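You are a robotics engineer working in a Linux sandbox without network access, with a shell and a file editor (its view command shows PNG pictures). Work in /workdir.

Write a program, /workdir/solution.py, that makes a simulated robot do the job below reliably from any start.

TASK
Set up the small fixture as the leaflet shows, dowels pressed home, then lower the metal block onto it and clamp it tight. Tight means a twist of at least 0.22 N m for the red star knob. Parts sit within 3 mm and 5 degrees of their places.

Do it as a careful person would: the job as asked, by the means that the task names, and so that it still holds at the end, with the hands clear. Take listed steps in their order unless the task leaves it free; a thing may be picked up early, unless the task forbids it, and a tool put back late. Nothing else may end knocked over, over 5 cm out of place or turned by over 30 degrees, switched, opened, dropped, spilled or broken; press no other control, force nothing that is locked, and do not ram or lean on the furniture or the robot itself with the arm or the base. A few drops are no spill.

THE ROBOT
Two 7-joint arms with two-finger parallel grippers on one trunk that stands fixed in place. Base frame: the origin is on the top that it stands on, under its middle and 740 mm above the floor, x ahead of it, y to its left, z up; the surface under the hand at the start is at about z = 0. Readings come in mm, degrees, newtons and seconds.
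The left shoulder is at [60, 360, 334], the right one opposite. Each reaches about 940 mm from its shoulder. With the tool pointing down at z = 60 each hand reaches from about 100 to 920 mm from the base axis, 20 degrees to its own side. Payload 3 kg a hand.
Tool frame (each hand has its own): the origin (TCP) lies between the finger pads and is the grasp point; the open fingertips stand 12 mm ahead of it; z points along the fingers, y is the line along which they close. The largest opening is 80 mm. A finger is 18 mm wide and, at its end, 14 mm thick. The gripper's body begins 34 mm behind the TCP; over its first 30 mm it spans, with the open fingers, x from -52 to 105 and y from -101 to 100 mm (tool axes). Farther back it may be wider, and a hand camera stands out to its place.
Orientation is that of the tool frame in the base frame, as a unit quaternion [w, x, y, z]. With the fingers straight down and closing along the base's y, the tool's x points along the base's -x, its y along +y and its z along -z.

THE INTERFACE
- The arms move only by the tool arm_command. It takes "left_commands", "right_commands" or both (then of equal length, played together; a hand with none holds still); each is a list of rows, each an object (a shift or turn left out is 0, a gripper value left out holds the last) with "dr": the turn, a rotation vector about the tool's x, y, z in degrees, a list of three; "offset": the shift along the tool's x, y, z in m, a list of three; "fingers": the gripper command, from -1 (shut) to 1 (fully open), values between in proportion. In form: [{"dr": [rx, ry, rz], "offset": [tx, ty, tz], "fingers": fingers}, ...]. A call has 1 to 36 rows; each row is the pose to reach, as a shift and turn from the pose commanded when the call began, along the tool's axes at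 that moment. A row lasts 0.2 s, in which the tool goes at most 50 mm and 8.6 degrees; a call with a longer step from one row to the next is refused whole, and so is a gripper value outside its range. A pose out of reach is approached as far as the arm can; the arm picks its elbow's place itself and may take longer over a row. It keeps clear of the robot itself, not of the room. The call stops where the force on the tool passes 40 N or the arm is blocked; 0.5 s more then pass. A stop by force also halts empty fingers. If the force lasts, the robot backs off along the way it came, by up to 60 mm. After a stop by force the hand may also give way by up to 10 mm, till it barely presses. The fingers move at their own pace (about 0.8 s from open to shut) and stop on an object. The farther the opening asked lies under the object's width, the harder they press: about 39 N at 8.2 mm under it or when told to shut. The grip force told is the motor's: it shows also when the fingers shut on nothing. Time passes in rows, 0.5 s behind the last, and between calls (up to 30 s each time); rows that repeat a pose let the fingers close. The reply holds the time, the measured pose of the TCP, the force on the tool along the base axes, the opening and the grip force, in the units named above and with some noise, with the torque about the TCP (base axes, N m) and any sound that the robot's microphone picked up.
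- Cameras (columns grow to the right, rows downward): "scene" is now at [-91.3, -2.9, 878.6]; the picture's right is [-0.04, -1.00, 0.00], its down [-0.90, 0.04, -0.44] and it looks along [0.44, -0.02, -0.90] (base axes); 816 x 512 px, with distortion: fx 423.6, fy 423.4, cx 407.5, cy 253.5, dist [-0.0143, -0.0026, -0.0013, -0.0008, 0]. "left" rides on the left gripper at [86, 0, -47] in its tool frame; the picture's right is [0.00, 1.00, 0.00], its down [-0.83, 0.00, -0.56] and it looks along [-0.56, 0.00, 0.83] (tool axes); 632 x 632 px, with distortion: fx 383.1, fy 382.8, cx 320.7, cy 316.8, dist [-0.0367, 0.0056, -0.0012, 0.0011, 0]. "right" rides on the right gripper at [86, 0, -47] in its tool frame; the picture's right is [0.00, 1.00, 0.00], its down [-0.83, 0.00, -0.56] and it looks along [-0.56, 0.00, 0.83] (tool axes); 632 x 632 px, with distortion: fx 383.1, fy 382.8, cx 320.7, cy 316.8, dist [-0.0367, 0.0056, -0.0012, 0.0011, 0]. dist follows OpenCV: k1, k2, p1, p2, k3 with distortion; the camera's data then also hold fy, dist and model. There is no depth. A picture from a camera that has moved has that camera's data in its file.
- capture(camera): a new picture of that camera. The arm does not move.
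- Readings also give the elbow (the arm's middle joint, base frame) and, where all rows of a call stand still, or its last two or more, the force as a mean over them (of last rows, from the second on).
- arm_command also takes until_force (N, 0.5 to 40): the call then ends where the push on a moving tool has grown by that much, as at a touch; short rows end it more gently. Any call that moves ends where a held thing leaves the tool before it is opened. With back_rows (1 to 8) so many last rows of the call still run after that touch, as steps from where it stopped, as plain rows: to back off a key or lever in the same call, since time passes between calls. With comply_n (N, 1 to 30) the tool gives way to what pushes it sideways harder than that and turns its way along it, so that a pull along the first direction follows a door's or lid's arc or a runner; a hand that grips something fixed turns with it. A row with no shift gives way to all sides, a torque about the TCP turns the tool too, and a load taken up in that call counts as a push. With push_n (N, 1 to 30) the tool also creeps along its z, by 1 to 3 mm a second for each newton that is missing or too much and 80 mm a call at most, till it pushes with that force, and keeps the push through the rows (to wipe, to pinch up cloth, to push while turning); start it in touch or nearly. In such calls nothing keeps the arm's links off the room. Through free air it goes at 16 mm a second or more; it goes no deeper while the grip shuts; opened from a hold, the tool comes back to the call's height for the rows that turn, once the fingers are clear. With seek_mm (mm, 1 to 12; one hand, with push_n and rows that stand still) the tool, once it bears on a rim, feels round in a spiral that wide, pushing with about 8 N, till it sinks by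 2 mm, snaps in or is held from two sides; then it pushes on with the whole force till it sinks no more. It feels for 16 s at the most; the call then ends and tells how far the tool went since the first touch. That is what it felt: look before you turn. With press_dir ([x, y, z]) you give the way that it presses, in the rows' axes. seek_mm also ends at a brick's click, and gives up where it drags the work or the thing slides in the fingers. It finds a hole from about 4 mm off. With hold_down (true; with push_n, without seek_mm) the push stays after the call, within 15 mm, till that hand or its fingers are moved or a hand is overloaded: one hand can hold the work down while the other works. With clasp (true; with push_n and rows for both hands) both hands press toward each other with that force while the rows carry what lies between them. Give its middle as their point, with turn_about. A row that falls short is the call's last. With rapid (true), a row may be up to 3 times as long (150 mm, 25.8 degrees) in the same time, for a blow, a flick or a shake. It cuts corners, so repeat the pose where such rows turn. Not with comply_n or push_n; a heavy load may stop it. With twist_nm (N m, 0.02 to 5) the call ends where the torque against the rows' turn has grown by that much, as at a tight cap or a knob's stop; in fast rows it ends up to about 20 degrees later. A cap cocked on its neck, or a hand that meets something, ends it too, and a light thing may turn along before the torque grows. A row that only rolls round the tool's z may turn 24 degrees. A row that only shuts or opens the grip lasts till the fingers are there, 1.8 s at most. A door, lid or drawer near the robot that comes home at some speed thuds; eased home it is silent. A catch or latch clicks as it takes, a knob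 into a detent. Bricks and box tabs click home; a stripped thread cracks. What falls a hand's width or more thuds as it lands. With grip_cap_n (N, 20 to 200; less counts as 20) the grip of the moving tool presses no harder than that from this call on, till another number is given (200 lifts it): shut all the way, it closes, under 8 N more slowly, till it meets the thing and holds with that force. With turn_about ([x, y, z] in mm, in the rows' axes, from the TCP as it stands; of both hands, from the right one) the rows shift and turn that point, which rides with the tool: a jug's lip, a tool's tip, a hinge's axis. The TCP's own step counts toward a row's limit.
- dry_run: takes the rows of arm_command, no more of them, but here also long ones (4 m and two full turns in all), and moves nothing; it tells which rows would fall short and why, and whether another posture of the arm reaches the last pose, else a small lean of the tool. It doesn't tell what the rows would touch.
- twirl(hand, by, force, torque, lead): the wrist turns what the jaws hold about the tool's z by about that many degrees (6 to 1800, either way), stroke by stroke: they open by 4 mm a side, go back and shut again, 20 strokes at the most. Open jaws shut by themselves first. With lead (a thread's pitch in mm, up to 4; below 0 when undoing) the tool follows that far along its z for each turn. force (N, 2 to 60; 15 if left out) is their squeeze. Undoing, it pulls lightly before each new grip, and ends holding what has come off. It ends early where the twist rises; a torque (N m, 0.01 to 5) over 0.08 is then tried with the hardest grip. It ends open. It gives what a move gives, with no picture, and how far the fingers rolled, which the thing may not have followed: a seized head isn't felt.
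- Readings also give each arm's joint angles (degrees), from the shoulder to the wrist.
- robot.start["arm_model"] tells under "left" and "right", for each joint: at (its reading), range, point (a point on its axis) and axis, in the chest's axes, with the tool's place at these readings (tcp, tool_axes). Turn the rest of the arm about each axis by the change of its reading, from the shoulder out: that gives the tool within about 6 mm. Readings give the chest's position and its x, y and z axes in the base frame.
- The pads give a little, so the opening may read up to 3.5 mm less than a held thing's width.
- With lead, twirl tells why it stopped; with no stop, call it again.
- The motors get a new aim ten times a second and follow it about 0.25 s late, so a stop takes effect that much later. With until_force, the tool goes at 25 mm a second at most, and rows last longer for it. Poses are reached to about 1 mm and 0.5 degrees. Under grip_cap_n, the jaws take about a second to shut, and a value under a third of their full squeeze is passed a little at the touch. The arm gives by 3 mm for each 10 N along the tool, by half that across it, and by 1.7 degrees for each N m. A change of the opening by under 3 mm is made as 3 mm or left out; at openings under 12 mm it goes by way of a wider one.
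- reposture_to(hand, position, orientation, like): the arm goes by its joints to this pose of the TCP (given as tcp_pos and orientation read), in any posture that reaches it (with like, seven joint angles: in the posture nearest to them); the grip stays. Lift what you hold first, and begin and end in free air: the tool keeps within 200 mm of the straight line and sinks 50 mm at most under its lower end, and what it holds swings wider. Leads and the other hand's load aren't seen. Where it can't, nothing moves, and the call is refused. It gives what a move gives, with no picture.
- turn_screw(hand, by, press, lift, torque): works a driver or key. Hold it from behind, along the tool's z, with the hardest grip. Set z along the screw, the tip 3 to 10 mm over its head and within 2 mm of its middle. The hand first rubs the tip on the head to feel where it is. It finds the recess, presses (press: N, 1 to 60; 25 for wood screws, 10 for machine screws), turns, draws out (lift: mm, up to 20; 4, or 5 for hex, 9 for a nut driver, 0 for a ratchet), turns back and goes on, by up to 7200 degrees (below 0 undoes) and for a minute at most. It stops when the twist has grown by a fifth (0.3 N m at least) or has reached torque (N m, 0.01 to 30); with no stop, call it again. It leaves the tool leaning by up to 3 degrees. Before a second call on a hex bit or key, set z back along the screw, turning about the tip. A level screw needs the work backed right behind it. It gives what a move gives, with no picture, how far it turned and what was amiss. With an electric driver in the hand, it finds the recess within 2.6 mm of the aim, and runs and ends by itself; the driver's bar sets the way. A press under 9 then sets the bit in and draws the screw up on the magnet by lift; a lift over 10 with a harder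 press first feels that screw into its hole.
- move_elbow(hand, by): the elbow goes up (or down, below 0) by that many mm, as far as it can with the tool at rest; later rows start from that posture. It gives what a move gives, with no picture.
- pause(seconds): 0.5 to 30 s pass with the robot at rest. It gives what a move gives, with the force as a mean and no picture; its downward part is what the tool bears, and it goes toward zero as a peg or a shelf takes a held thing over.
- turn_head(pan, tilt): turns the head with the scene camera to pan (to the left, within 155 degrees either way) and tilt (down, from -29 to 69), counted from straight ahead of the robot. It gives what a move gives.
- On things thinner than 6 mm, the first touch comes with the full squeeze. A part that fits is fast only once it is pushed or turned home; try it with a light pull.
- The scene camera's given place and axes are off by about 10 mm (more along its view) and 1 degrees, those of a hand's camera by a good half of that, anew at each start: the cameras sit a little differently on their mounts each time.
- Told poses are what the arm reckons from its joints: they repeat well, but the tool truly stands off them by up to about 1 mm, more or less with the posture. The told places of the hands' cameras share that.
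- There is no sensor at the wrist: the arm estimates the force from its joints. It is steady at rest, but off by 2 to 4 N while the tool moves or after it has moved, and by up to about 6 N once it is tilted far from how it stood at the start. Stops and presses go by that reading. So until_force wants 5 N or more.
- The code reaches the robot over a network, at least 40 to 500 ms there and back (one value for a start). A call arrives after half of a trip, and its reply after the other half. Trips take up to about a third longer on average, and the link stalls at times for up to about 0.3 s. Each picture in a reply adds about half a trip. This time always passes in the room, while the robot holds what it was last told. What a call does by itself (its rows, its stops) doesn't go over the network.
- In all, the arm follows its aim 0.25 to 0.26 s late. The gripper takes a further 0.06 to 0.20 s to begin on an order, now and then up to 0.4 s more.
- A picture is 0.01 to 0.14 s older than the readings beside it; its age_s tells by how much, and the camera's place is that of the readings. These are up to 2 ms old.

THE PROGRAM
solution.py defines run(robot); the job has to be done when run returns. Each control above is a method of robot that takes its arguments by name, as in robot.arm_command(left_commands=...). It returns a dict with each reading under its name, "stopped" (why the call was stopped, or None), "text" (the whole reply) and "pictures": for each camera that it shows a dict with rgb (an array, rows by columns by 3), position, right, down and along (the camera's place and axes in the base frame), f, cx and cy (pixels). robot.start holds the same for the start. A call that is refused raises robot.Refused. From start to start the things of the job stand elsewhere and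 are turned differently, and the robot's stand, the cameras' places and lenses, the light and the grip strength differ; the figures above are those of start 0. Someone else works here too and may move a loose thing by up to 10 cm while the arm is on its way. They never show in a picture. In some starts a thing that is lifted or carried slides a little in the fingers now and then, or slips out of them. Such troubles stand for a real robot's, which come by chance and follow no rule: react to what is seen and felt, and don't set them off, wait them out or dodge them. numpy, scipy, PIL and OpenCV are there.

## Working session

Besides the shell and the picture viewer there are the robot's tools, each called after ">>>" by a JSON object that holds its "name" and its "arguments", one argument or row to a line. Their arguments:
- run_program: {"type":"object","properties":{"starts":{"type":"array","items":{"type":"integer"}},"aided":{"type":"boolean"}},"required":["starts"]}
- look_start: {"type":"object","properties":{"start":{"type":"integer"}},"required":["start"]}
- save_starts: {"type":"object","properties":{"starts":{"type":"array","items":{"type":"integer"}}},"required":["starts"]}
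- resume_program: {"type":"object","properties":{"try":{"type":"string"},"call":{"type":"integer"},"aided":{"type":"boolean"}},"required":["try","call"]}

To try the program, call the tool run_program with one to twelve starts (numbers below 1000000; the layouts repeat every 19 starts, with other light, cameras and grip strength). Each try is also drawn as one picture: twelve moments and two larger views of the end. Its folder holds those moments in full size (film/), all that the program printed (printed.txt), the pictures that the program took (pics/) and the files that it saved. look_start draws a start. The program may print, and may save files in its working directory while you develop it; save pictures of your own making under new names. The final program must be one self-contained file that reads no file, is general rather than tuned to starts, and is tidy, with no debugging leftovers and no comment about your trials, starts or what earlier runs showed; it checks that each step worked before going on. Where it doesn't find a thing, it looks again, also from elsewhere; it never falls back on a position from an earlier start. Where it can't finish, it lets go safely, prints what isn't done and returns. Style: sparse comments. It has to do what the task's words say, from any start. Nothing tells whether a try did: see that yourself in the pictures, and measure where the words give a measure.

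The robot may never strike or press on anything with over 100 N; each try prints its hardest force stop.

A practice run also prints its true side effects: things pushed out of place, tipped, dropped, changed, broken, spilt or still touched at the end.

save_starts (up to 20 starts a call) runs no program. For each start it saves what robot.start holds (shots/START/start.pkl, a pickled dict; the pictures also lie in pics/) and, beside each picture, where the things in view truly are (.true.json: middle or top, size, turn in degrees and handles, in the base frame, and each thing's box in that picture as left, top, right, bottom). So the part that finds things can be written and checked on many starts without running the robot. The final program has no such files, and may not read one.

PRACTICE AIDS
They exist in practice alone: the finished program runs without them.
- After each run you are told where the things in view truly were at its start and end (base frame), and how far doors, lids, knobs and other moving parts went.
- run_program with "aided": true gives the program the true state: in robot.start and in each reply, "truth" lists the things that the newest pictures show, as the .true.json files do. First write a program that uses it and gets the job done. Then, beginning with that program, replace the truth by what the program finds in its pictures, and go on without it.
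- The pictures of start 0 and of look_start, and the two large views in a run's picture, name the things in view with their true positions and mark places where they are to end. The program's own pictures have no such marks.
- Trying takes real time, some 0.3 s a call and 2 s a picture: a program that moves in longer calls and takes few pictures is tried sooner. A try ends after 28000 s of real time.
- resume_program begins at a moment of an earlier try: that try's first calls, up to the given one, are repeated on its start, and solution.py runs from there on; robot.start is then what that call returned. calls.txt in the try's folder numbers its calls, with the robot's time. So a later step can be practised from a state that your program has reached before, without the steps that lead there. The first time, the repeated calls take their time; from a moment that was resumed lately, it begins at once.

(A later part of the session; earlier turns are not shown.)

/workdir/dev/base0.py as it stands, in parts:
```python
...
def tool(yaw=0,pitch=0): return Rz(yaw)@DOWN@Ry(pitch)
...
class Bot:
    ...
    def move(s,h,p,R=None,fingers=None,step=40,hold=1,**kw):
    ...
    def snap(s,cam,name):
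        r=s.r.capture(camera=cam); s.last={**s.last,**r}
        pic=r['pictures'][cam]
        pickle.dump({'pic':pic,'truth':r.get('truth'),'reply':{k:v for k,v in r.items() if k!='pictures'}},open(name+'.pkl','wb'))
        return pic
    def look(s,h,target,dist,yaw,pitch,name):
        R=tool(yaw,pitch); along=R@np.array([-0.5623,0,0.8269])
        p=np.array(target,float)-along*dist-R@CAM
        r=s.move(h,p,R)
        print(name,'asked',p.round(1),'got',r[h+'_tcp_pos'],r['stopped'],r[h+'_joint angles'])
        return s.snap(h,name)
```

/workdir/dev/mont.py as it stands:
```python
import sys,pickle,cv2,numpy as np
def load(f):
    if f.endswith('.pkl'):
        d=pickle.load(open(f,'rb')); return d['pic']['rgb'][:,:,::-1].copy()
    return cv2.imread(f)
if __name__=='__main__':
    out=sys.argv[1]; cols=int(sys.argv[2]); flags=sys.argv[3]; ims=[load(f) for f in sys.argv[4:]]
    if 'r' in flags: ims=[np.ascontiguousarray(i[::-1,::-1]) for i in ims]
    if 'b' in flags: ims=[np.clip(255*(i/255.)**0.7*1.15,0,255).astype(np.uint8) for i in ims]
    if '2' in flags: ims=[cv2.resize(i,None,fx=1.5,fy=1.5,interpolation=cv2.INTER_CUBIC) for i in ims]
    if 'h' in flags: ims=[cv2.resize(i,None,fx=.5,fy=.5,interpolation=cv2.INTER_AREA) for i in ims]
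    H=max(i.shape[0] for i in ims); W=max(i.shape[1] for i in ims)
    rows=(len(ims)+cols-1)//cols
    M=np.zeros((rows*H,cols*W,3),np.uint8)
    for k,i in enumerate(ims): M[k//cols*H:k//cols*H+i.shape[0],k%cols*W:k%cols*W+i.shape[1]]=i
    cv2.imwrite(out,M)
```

View /workdir/dev/a.png

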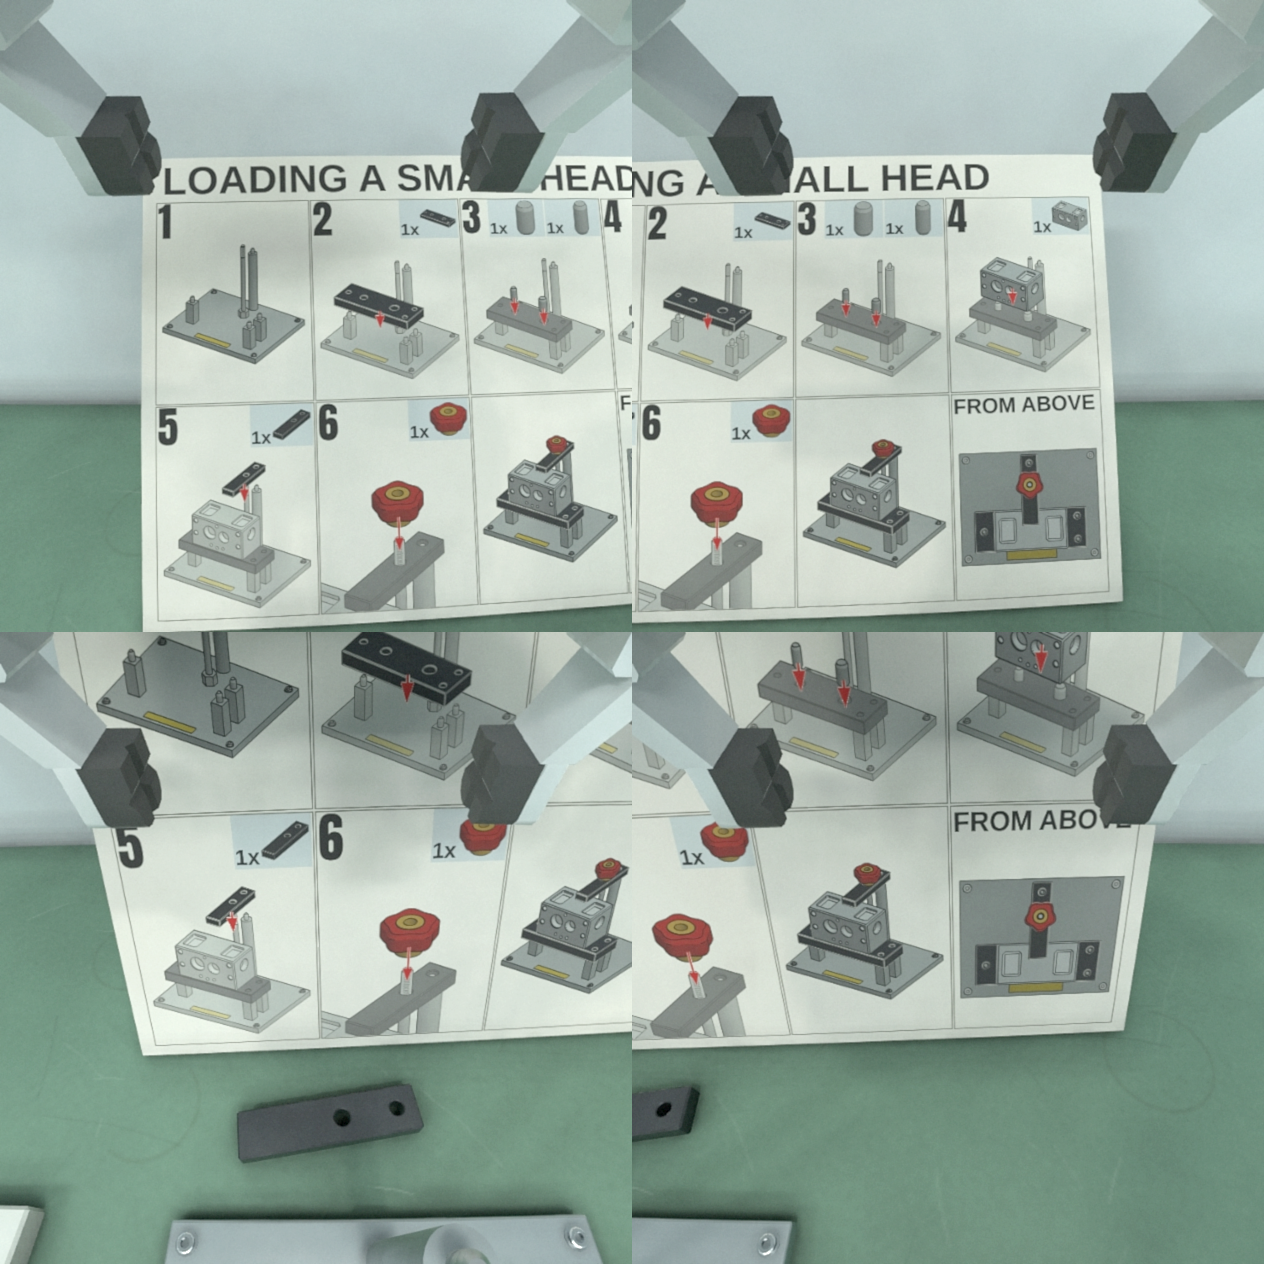

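View /workdir/dev/b.png

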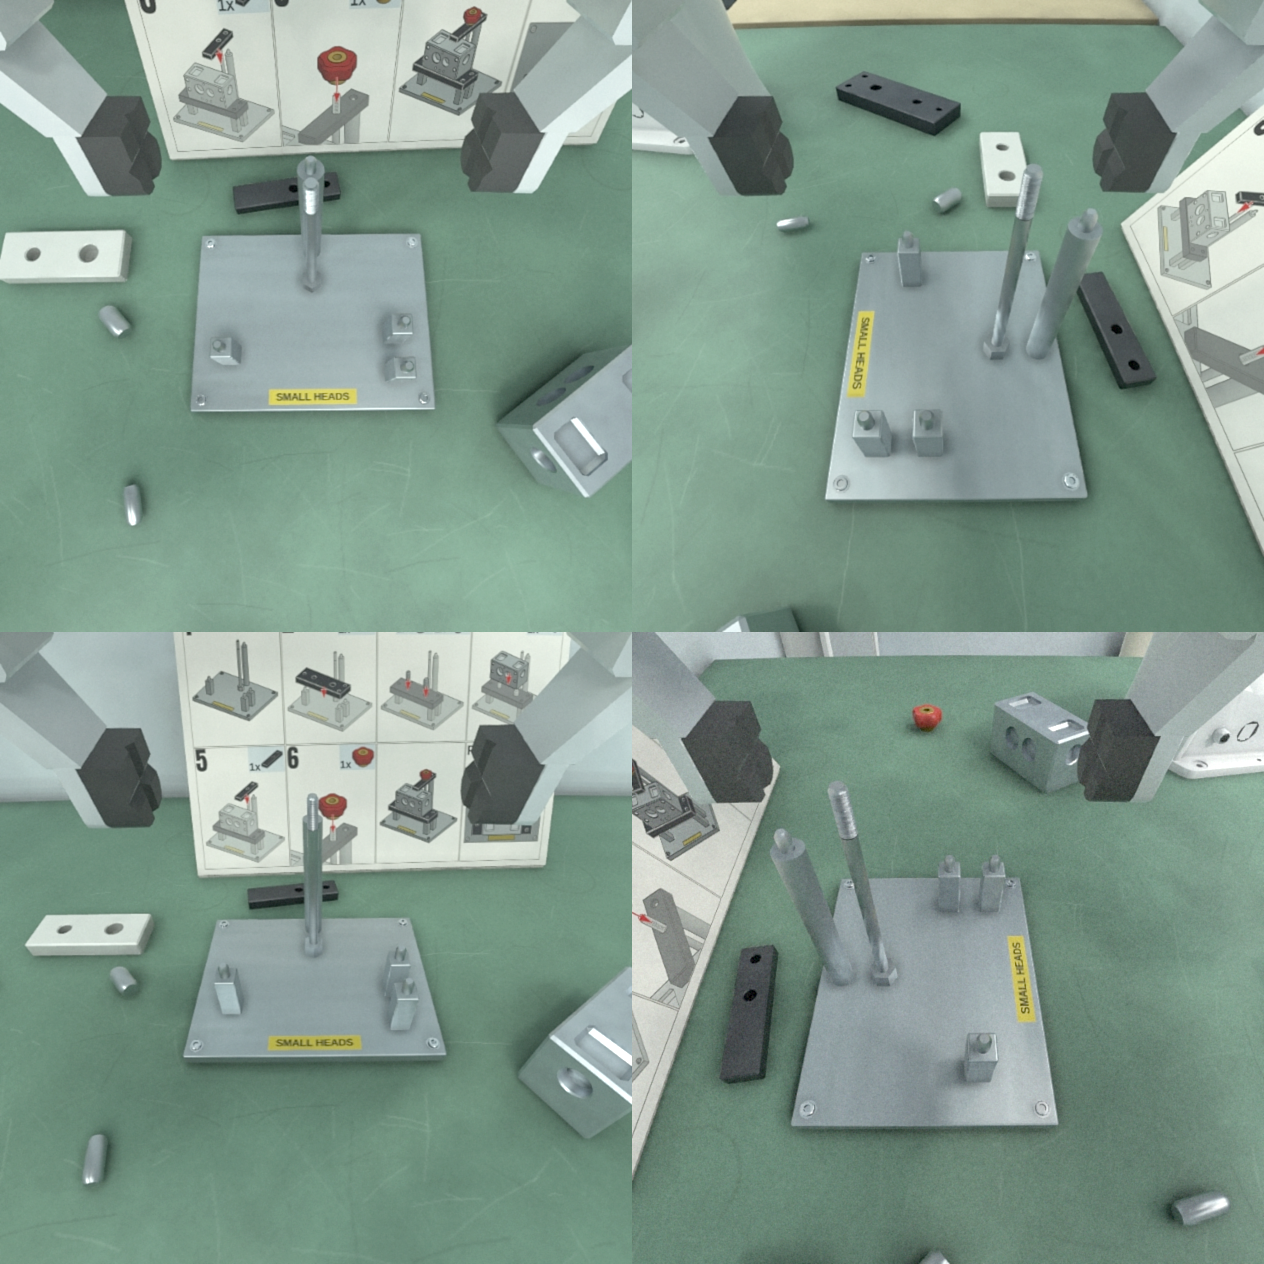

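View /workdir/dev/c.png

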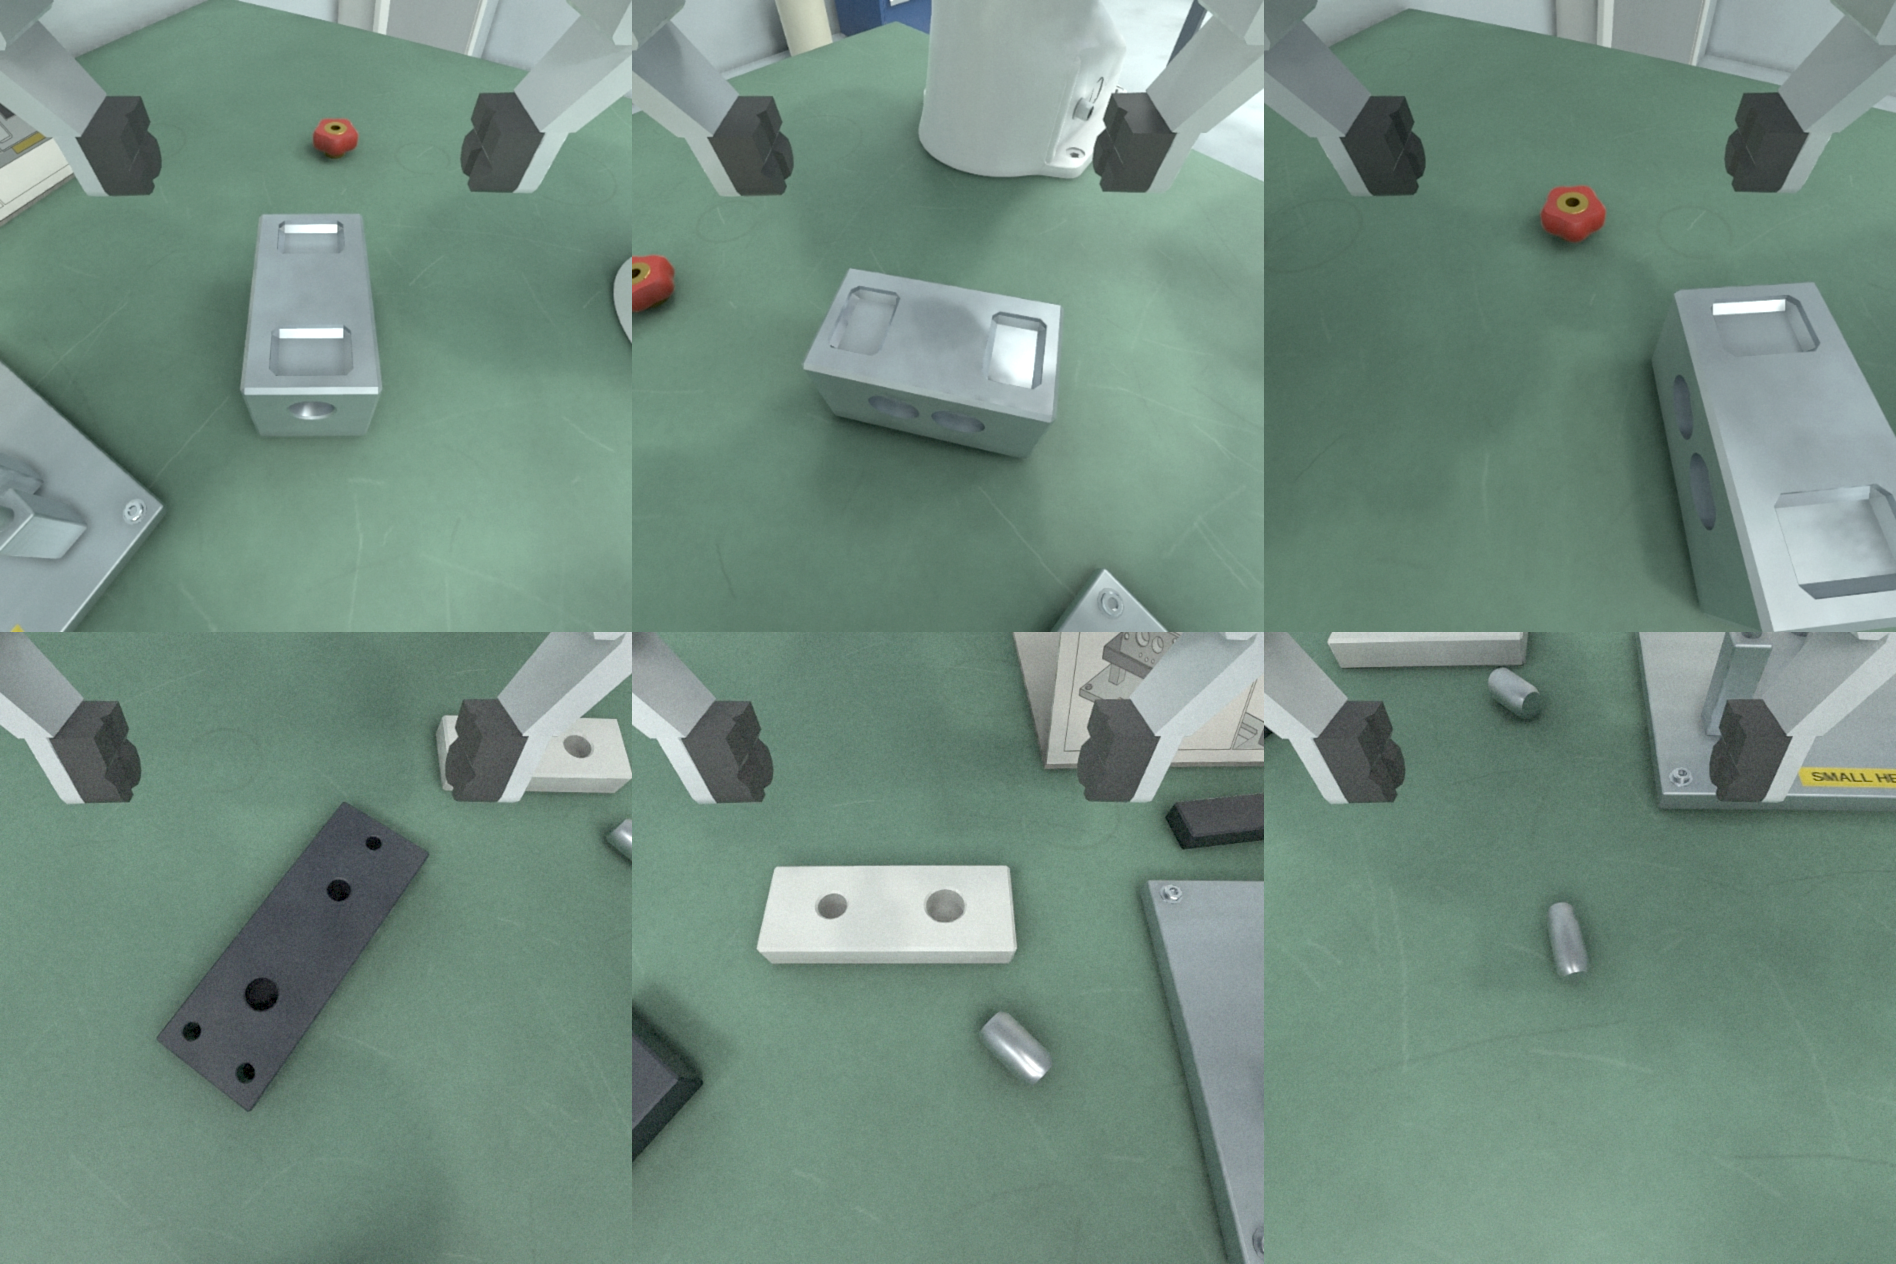

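```bash
cd /workdir; cat > dev/geo.py <<'E'
import numpy as np, cv2, pickle
from scipy.spatial.transform import Rotation as Rot
def L(f):
    return pickle.load(open(f,'rb'))['pic']
def K(p): return np.array([[p['f'],0,p['cx']],[0,p['fy'],p['cy']],[0,0,1]])
def Rc(p): return np.array([p['right'],p['down'],p['along']]).T
def ray(p,uv):
    n=cv2.undistortPoints(np.array(uv,float).reshape(-1,1,2),K(p),np.array(p['dist'],float)).reshape(-1,2)
    d=np.c_[n,np.ones(len(n))]@Rc(p).T
    return d/np.linalg.norm(d,axis=1)[:,None]
def tri(obs):
    A=np.zeros((3,3));b=np.zeros(3)
    for p,uv in obs:
        d=ray(p,uv)[0];M=np.eye(3)-np.outer(d,d);A+=M;b+=M@np.array(p['position'])
    x=np.linalg.solve(A,b)
    res=[np.linalg.norm(np.cross(ray(p,uv)[0],x-np.array(p['position']))) for p,uv in obs]
    return x.round(1),np.round(res,1)
def onz(p,uv,z):
    d=ray(p,uv);o=np.array(p['position']);return o+d*((z-o[2])/d[:,2])[:,None]
E
cat > dev/t1.py <<'E'
from geo import *
R='../runs/003_start0/'
a,b,c,d=[L(R+f'base_{k}.pkl') for k in 'abcd']
def u(x,y): return (631-x%632,631-y%632)
P={'screw NL':[(a,u(201,400)),(b,u(869,259)),(c,u(196,1045)),(d,u(1042,1109))],
'screw NR':[(a,u(424,399)),(b,u(841,483)),(c,u(433,1043)),(d,u(1009,884))],
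'screw FR':[(a,u(412,242)),(b,u(1072,481)),(c,u(404,922)),(d,u(849,884))],
'screw FL':[(a,u(211,243)),(b,u(1030,257)),(c,u(222,923)),(d,u(807,1109))],
'corner NL':[(a,u(191,410)),(b,u(862,252)),(c,u(183,1056)),(d,u(1057,1125))],
'corner NR':[(a,u(435,408)),(b,u(825,498)),(c,u(446,1055)),(d,u(1020,878))],
'corner FR':[(a,u(421,234)),(b,u(1087,496)),(c,u(410,918)),(d,u(842,878))],
'corner FL':[(a,u(202,235)),(b,u(1037,251)),(c,u(216,919)),(d,u(792,1125))],
'stud top':[(a,u(311,184)),(b,u(1032,171)),(c,u(313,796)),(d,u(837,788))],
'heel pin':[(a,u(311,162)),(b,u(1091,213)),(d,u(780,833))],
'pin L':[(a,u(219,346)),(b,u(908,234)),(c,u(222,966)),(d,u(984,1040))],
'pin RN':[(a,u(408,366)),(b,u(864,417)),(c,u(408,981)),(d,u(995,858))],
'pin RF':[(a,u(405,321)),(b,u(928,416)),(c,u(400,949)),(d,u(949,859))],
}
for k,v in P.items(): print(k,*tri(v))
p=L(R+'plate_a.pkl')
print('plate',onz(p,[u(157,1038),u(250,1111),u(429,854),u(346,801),u(191,1031),u(245,1072),u(261,994),u(338,890),u(373,843)],18).round(1))
p=L(R+'leaf_bl.pkl')
print('strap',onz(p,[u(238,1111),u(240,1160),u(423,1130),u(410,1084),u(341,1118),u(397,1108)],12).round(1))
p=L(R+'holder_a.pkl')
print('holder',onz(p,[u(775,867),u(757,950),u(1016,950),u(1008,867),u(832,906),u(944,905)],16).round(1))
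E
cd dev; python3 t1.py; python3 - <<'E'
from geo import *
R='../runs/003_start0/'
p=L(R+'holder_a.pkl')['rgb'][::-1,::-1,::-1]; q=L(R+'thin_a.pkl')['rgb'][::-1,::-1,::-1]; r=L(R+'base_b.pkl')['rgb'][::-1,::-1,::-1]; s=L(R+'leaf_tl.pkl')['rgb'][::-1,::-1,::-1]
def z(i,x,y,w=100): return cv2.resize(np.clip(255*(i[y-w//2:y+w//2,x-w//2:x+w//2]/255.)**.6,0,255).astype(np.uint8),(500,500),interpolation=cv2.INTER_CUBIC)
cv2.imwrite('a.png',np.vstack([np.hstack([z(p,383,413),z(q,303,308),z(s,555,220)]),np.hstack([z(r,120,140,130),z(r,420,205,120),z(r,265,430,120)])]))
E
```

```text
screw NL [288.8  87.4   6. ] [2.4 1.2 0.1 1.5]
screw NR [289.8 -91.7   8.1] [3.5 2.4 0.9 2.9]
screw FR [425.9 -92.    8.7] [3.  2.4 1.9 2.7]
screw FL [426.4  88.1   6.7] [3.1 0.9 1.5 3.7]
corner NL [281.   96.    4.5] [2.4 2.  0.4 1.3]
corner NR [280.9 -99.8   7. ] [1.8 2.8 1.4 1.7]
corner FR [ 433.6 -100.2    7.6] [2.4 2.4 1.9 2.4]
corner FL [434.3  96.5   5.2] [2.5 0.7 1.2 3.4]
stud top [387.8  -1.4 155.9] [2.4 0.6 1.7 4.5]
heel pin [417.8  -1.7 134.8] [4.  0.6 4.1]
pin L [325.6  64.1  56.2] [3.6 2.5 1.4 2.7]
pin RN [309.9 -68.   58.2] [2.8 1.6 1.4 3. ]
pin RF [342.2 -67.8  57.4] [3.  2.  1.8 3.2]
plate [[247.1 431.6  18. ]
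 [214.9 386.5  18. ]
 [342.4 295.5  18. ]
 [374.9 339.1  18. ]
 [250.3 415.7  18. ]
 [231.8 389.4  18. ]
 [267.9 383.   18. ]
 [321.7 344.7  18. ]
 [348.9 325.3  18. ]]
strap [[480.   69.7  12. ]
 [456.5  66.1  12. ]
 [470.  -27.5  12. ]
 [494.1 -24.6  12. ]
 [476.3  14.9  12. ]
 [481.2 -15.5  12. ]]
holder [[437.6 278.1  16. ]
 [394.9 278.1  16. ]
 [394.9 168.3  16. ]
 [437.4 168.6  16. ]
 [416.3 248.6  16. ]
 [416.8 198.7  16. ]]
```

View /workdir/dev/a.png

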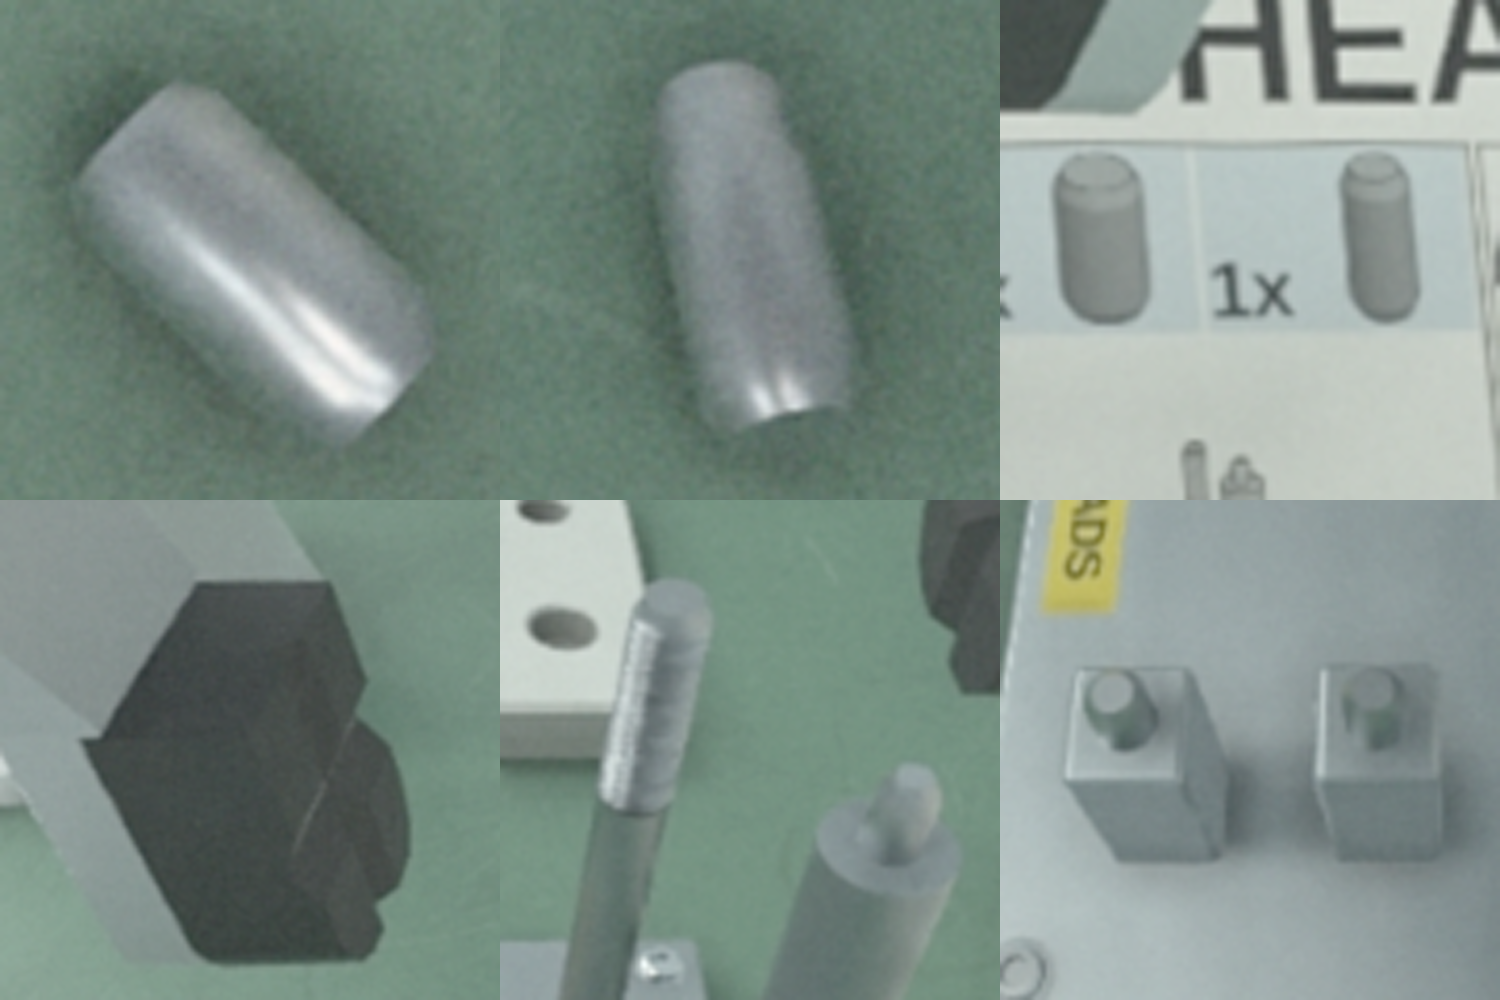

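```bash
cd /workdir; cat > dev/kin.py <<'E'
import numpy as np, pickle
from scipy.spatial.transform import Rotation as Rot
def rot(a,t):
    x,y,z=a; c,s=np.cos(t),np.sin(t); C=1-c
    return np.array([[c+x*x*C,x*y*C-z*s,x*z*C+y*s],[y*x*C+z*s,c+y*y*C,y*z*C-x*s],[z*x*C-y*s,z*y*C+x*s,c+z*z*C]])
def fk(m,q):
    R=np.eye(3);t=np.zeros(3);P=[];A=[]
    for j in range(7):
        p=R@m['point'][j]+t;a=R@(np.array(m['axis'][j])/np.linalg.norm(m['axis'][j]));P.append(p);A.append(a)
        D=rot(a,np.radians(q[j]-m['at'][j]));R=D@R;t=D@(t-p)+p
    return R@m['tcp']+t,R@np.array(m['tool_axes']).T,np.array(P),np.array(A)
if __name__=='__main__':
    np.set_printoptions(suppress=True,precision=3)
    for s in (0,1):
        d=pickle.load(open(f'../shots/{s}/start.pkl','rb'))
        for h in('left','right'):
            p,R,P,A=fk(d['arm_model'][h],[0]*7);print(h,p,R,P,A,sep='\n')
E
cd dev; python3 kin.py | head -42; cd ..
cat dev/base0.py > solution.py; cat >> solution.py <<'E'
def run(robot):
    b=Bot(robot)
    b.move('right',[450,-300,380],tool(0))
    b.move('left',[350,140,330],tool(0),fingers=0.45)
    P=np.array([350,140,380.])
    print(b.last['left_tcp_pos'],b.last['left_gripper_width'])
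    b.look('right',P,330,90,-50,'hand_side')
    b.move('left',[350,140,330],tool(-90))
    b.snap('right','hand_front')
    b.move('left',[350,140,330],tool(90))
    b.snap('right','hand_back')
    b.move('left',[350,140,330],tool(90),fingers=-1,hold=6)
    b.snap('right','hand_back_shut')
    b.snap('left','left_shut')
    b.move('left',[350,140,330],tool(0))
    b.snap('right','hand_side_shut')
    b.move('left',[400,300,330],tool(0),fingers=1)
    b.move('right',[450,-200,300],tool(0))
    b.move('right',[450,-400,200],tool(0))
    r=b.snap('scene','scene')
    blk=[t for t in b.last['truth'] if t['name']=='metal block'] 
    print(b.last['truth'])
    b.move('right',[500,-400,300],tool(0))
    c=np.array([238,-290,29.]) if not blk else np.array(blk[0]['centre'])
    b.move('left',[300,0,300],tool(-90))
    for yaw in (-146,-100,-56,0,34):
        b.look('left',c,220,yaw,-15,'block_%d'%yaw)
    b.move('left',[300,0,300],tool(-90))
    b.move('left',[400,300,330],tool(0),fingers=1)
    b.look('right',[366,-382,12],120,180,0,'knob_a')
E
```

```text
left
[-27.966 359.902 906.936]
[[ 1. -0. -0.]
 [ 0.  1. -0.]
 [ 0.  0.  1.]]
[[ 60.    360.      0.   ]
 [ 60.    360.      0.   ]
 [ 60.041 359.971 316.049]
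 [142.527 360.024 316.009]
 [ 60.012 359.993 699.975]
 [ 60.012 359.993 699.975]
 [-28.034 359.962 806.936]]
[[ 0.  0. -1.]
 [ 0.  1.  0.]
 [ 0.  0. -1.]
 [-0.  1.  0.]
 [ 0.  0. -1.]
 [-0.  1.  0.]
 [ 0.  0. -1.]]
right
[ -27.97  -359.98   907.091]
[[ 1.  0. -0.]
 [-0.  1. -0.]
 [ 0.  0.  1.]]
[[  60.    -360.       0.   ]
 [  60.    -360.       0.   ]
 [  59.929 -360.03   316.064]
 [ 142.517 -359.975  316.063]
 [  60.053 -360.065  700.067]
 [  60.053 -360.065  700.067]
 [ -27.924 -360.018  807.091]]
[[ 0.  0.  1.]
 [-0.  1.  0.]
 [-0. -0.  1.]
 [-0.  1.  0.]
 [ 0. -0.  1.]
 [ 0.  1.  0.]
 [-0. -0.  1.]]
left
[-28.074 359.949 907.022]
[[ 1. -0.  0.]
 [ 0.  1.  0.]
```

>>> {"name": "run_program", "arguments": {
  "starts": [0],
  "aided": true
}}

```text
start 0: the program ran to its end; ended at 58 s after 33 calls; force stops 0; side effects: none; picture: runs/004_start0/film.png
truly, at the start (base frame, mm): pallet plate middle [294.0, 360.0, 9.0], turned 144.0 degrees; metal block middle [273.0, -206.0, 29.0], turned -56.0 degrees; clamp strap middle [477.0, 22.0, 6.0], turned -171.0 degrees; thin dowel middle [211.0, 139.0, 6.0], turned 12.0 degrees; thick dowel middle [354.0, 168.0, 8.0], turned -37.0 degrees; red star knob middle [366.0, -382.0, 12.0], turned 69.0 degrees; leaflet middle [621.0, -71.0, 133.0], turned -88.0 degrees; dowel holder middle [415.0, 220.0, 8.0], turned -90.0 degrees
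truly, at the end (base frame, mm): pallet plate middle [294.0, 360.0, 9.0], turned 144.0 degrees; metal block middle [273.0, -206.0, 29.0], turned -56.0 degrees; clamp strap middle [477.0, 22.0, 6.0], turned -171.0 degrees; thin dowel middle [211.0, 139.0, 6.0], turned 12.0 degrees; thick dowel middle [354.0, 168.0, 8.0], turned -37.0 degrees; red star knob middle [366.0, -382.0, 12.0], turned 69.0 degrees; dowel holder middle [415.0, 220.0, 8.0], turned -90.0 degrees; leaflet middle [621.0, -71.0, 133.0], turned -88.0 degrees
[349.5, 139.5, 330.0] 58.1
hand_side asked [350.  -97.  448.9] got [350.5, -97.1, 449.2] None [62.9, -52.7, -28.6, 155.7, 23.0, 41.9, -65.1]
[{'name': 'pallet plate', 'centre': [294.0, 360.0, 9.0], 'size': [158.0, 56.0, 18.0], 'yaw': 144.0, 'tilt': 0, 'foot_top_z': [0.0, 18.0]}, {'name': 'metal block', 'centre': [273.0, -206.0, 29.0], 'size': [104.0, 56.0, 58.0], 'yaw': -56.0, 'tilt': 0, 'foot_top_z': [0.0, 58.0]}, {'name': 'clamp strap', 'centre': [477.0, 22.0, 6.0], 'size': [24.0, 98.0, 12.0], 'yaw': -171.0, 'tilt': 0, 'foot_top_z': [0.0, 12.0]}, {'name': 'thin dowel', 'centre': [211.0, 139.0, 6.0], 'size': [12.0, 12.0, 28.0], 'yaw': 12.0, 'tilt': 90, 'foot_top_z': [0.0, 12.0]}, {'name': 'thick dowel', 'centre': [354.0, 168.0, 8.0], 'size': [16.0, 16.0, 28.0], 'yaw': -37.0, 'tilt': 90, 'foot_top_z': [0.0, 16.0]}, {'name': 'red star knob', 'centre': [366.0, -382.0, 12.0], 'size': [38.0, 37.0, 23.0], 'yaw': 69.0, 'tilt': 0, 'foot_top_z': [0.0, 23.0]}, {'name': 'dowel holder', 'centre': [415.0, 220.0, 8.0], 'size': [110.0, 44.0, 16.0], 'yaw': -90.0, 'tilt': 0, 'foot_top_z': [0.0, 16.0]}, {'name': 'leaflet', 'centre': [621.0, -71.0, 133.0], 'size': [420.0, 193.0, 265.0], 'yaw': -88.0, 'tilt': 0, 'foot_top_z': [0.0, 265.0]}]
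block_-146 asked [ 332.1 -166.1  149.6] got [333.0, -166.2, 149.6] None [39.8, 23.2, 20.7, 118.8, 10.7, 39.1, -95.4]
block_-100 asked [ 285.4 -135.7  149.6] got [285.7, -135.7, 149.6] None [49.5, 13.4, 15.7, 136.6, 16.3, 18.8, -50.4]
block_-56 asked [ 233.1 -146.9  149.6] got [232.7, -146.6, 149.7] None [78.7, 11.6, -7.8, 140.1, -10.1, 14.1, 24.9]
block_0 asked [ 201.7 -206.   149.6] got [201.4, -206.2, 149.5] None [99.0, 21.4, -21.0, 122.1, -12.1, 35.8, 89.3]
block_34 asked [ 213.9 -245.9  149.6] got [206.2, -220.0, 149.2] None [99.8, 24.7, -21.9, 116.6, -9.5, 41.1, 98.6]
knob_a asked [ 347.5 -382.    64.2] got [348.2, -382.8, 64.1] None [-47.1, 2.2, 36.3, 173.7, -21.2, 4.5, -169.6]
```

```bash
cd /workdir; R=runs/004_start0; python3 dev/mont.py dev/a.png 3 rb $R/hand_side.pkl $R/hand_front.pkl $R/hand_back.pkl $R/hand_back_shut.pkl $R/hand_side_shut.pkl $R/left_shut.pkl;  python3 dev/mont.py dev/b.png 3 rb $R/block_-146.pkl $R/block_-100.pkl $R/block_-56.pkl $R/block_0.pkl $R/block_34.pkl $R/knob_a.pkl
```

```text
(no output)
```

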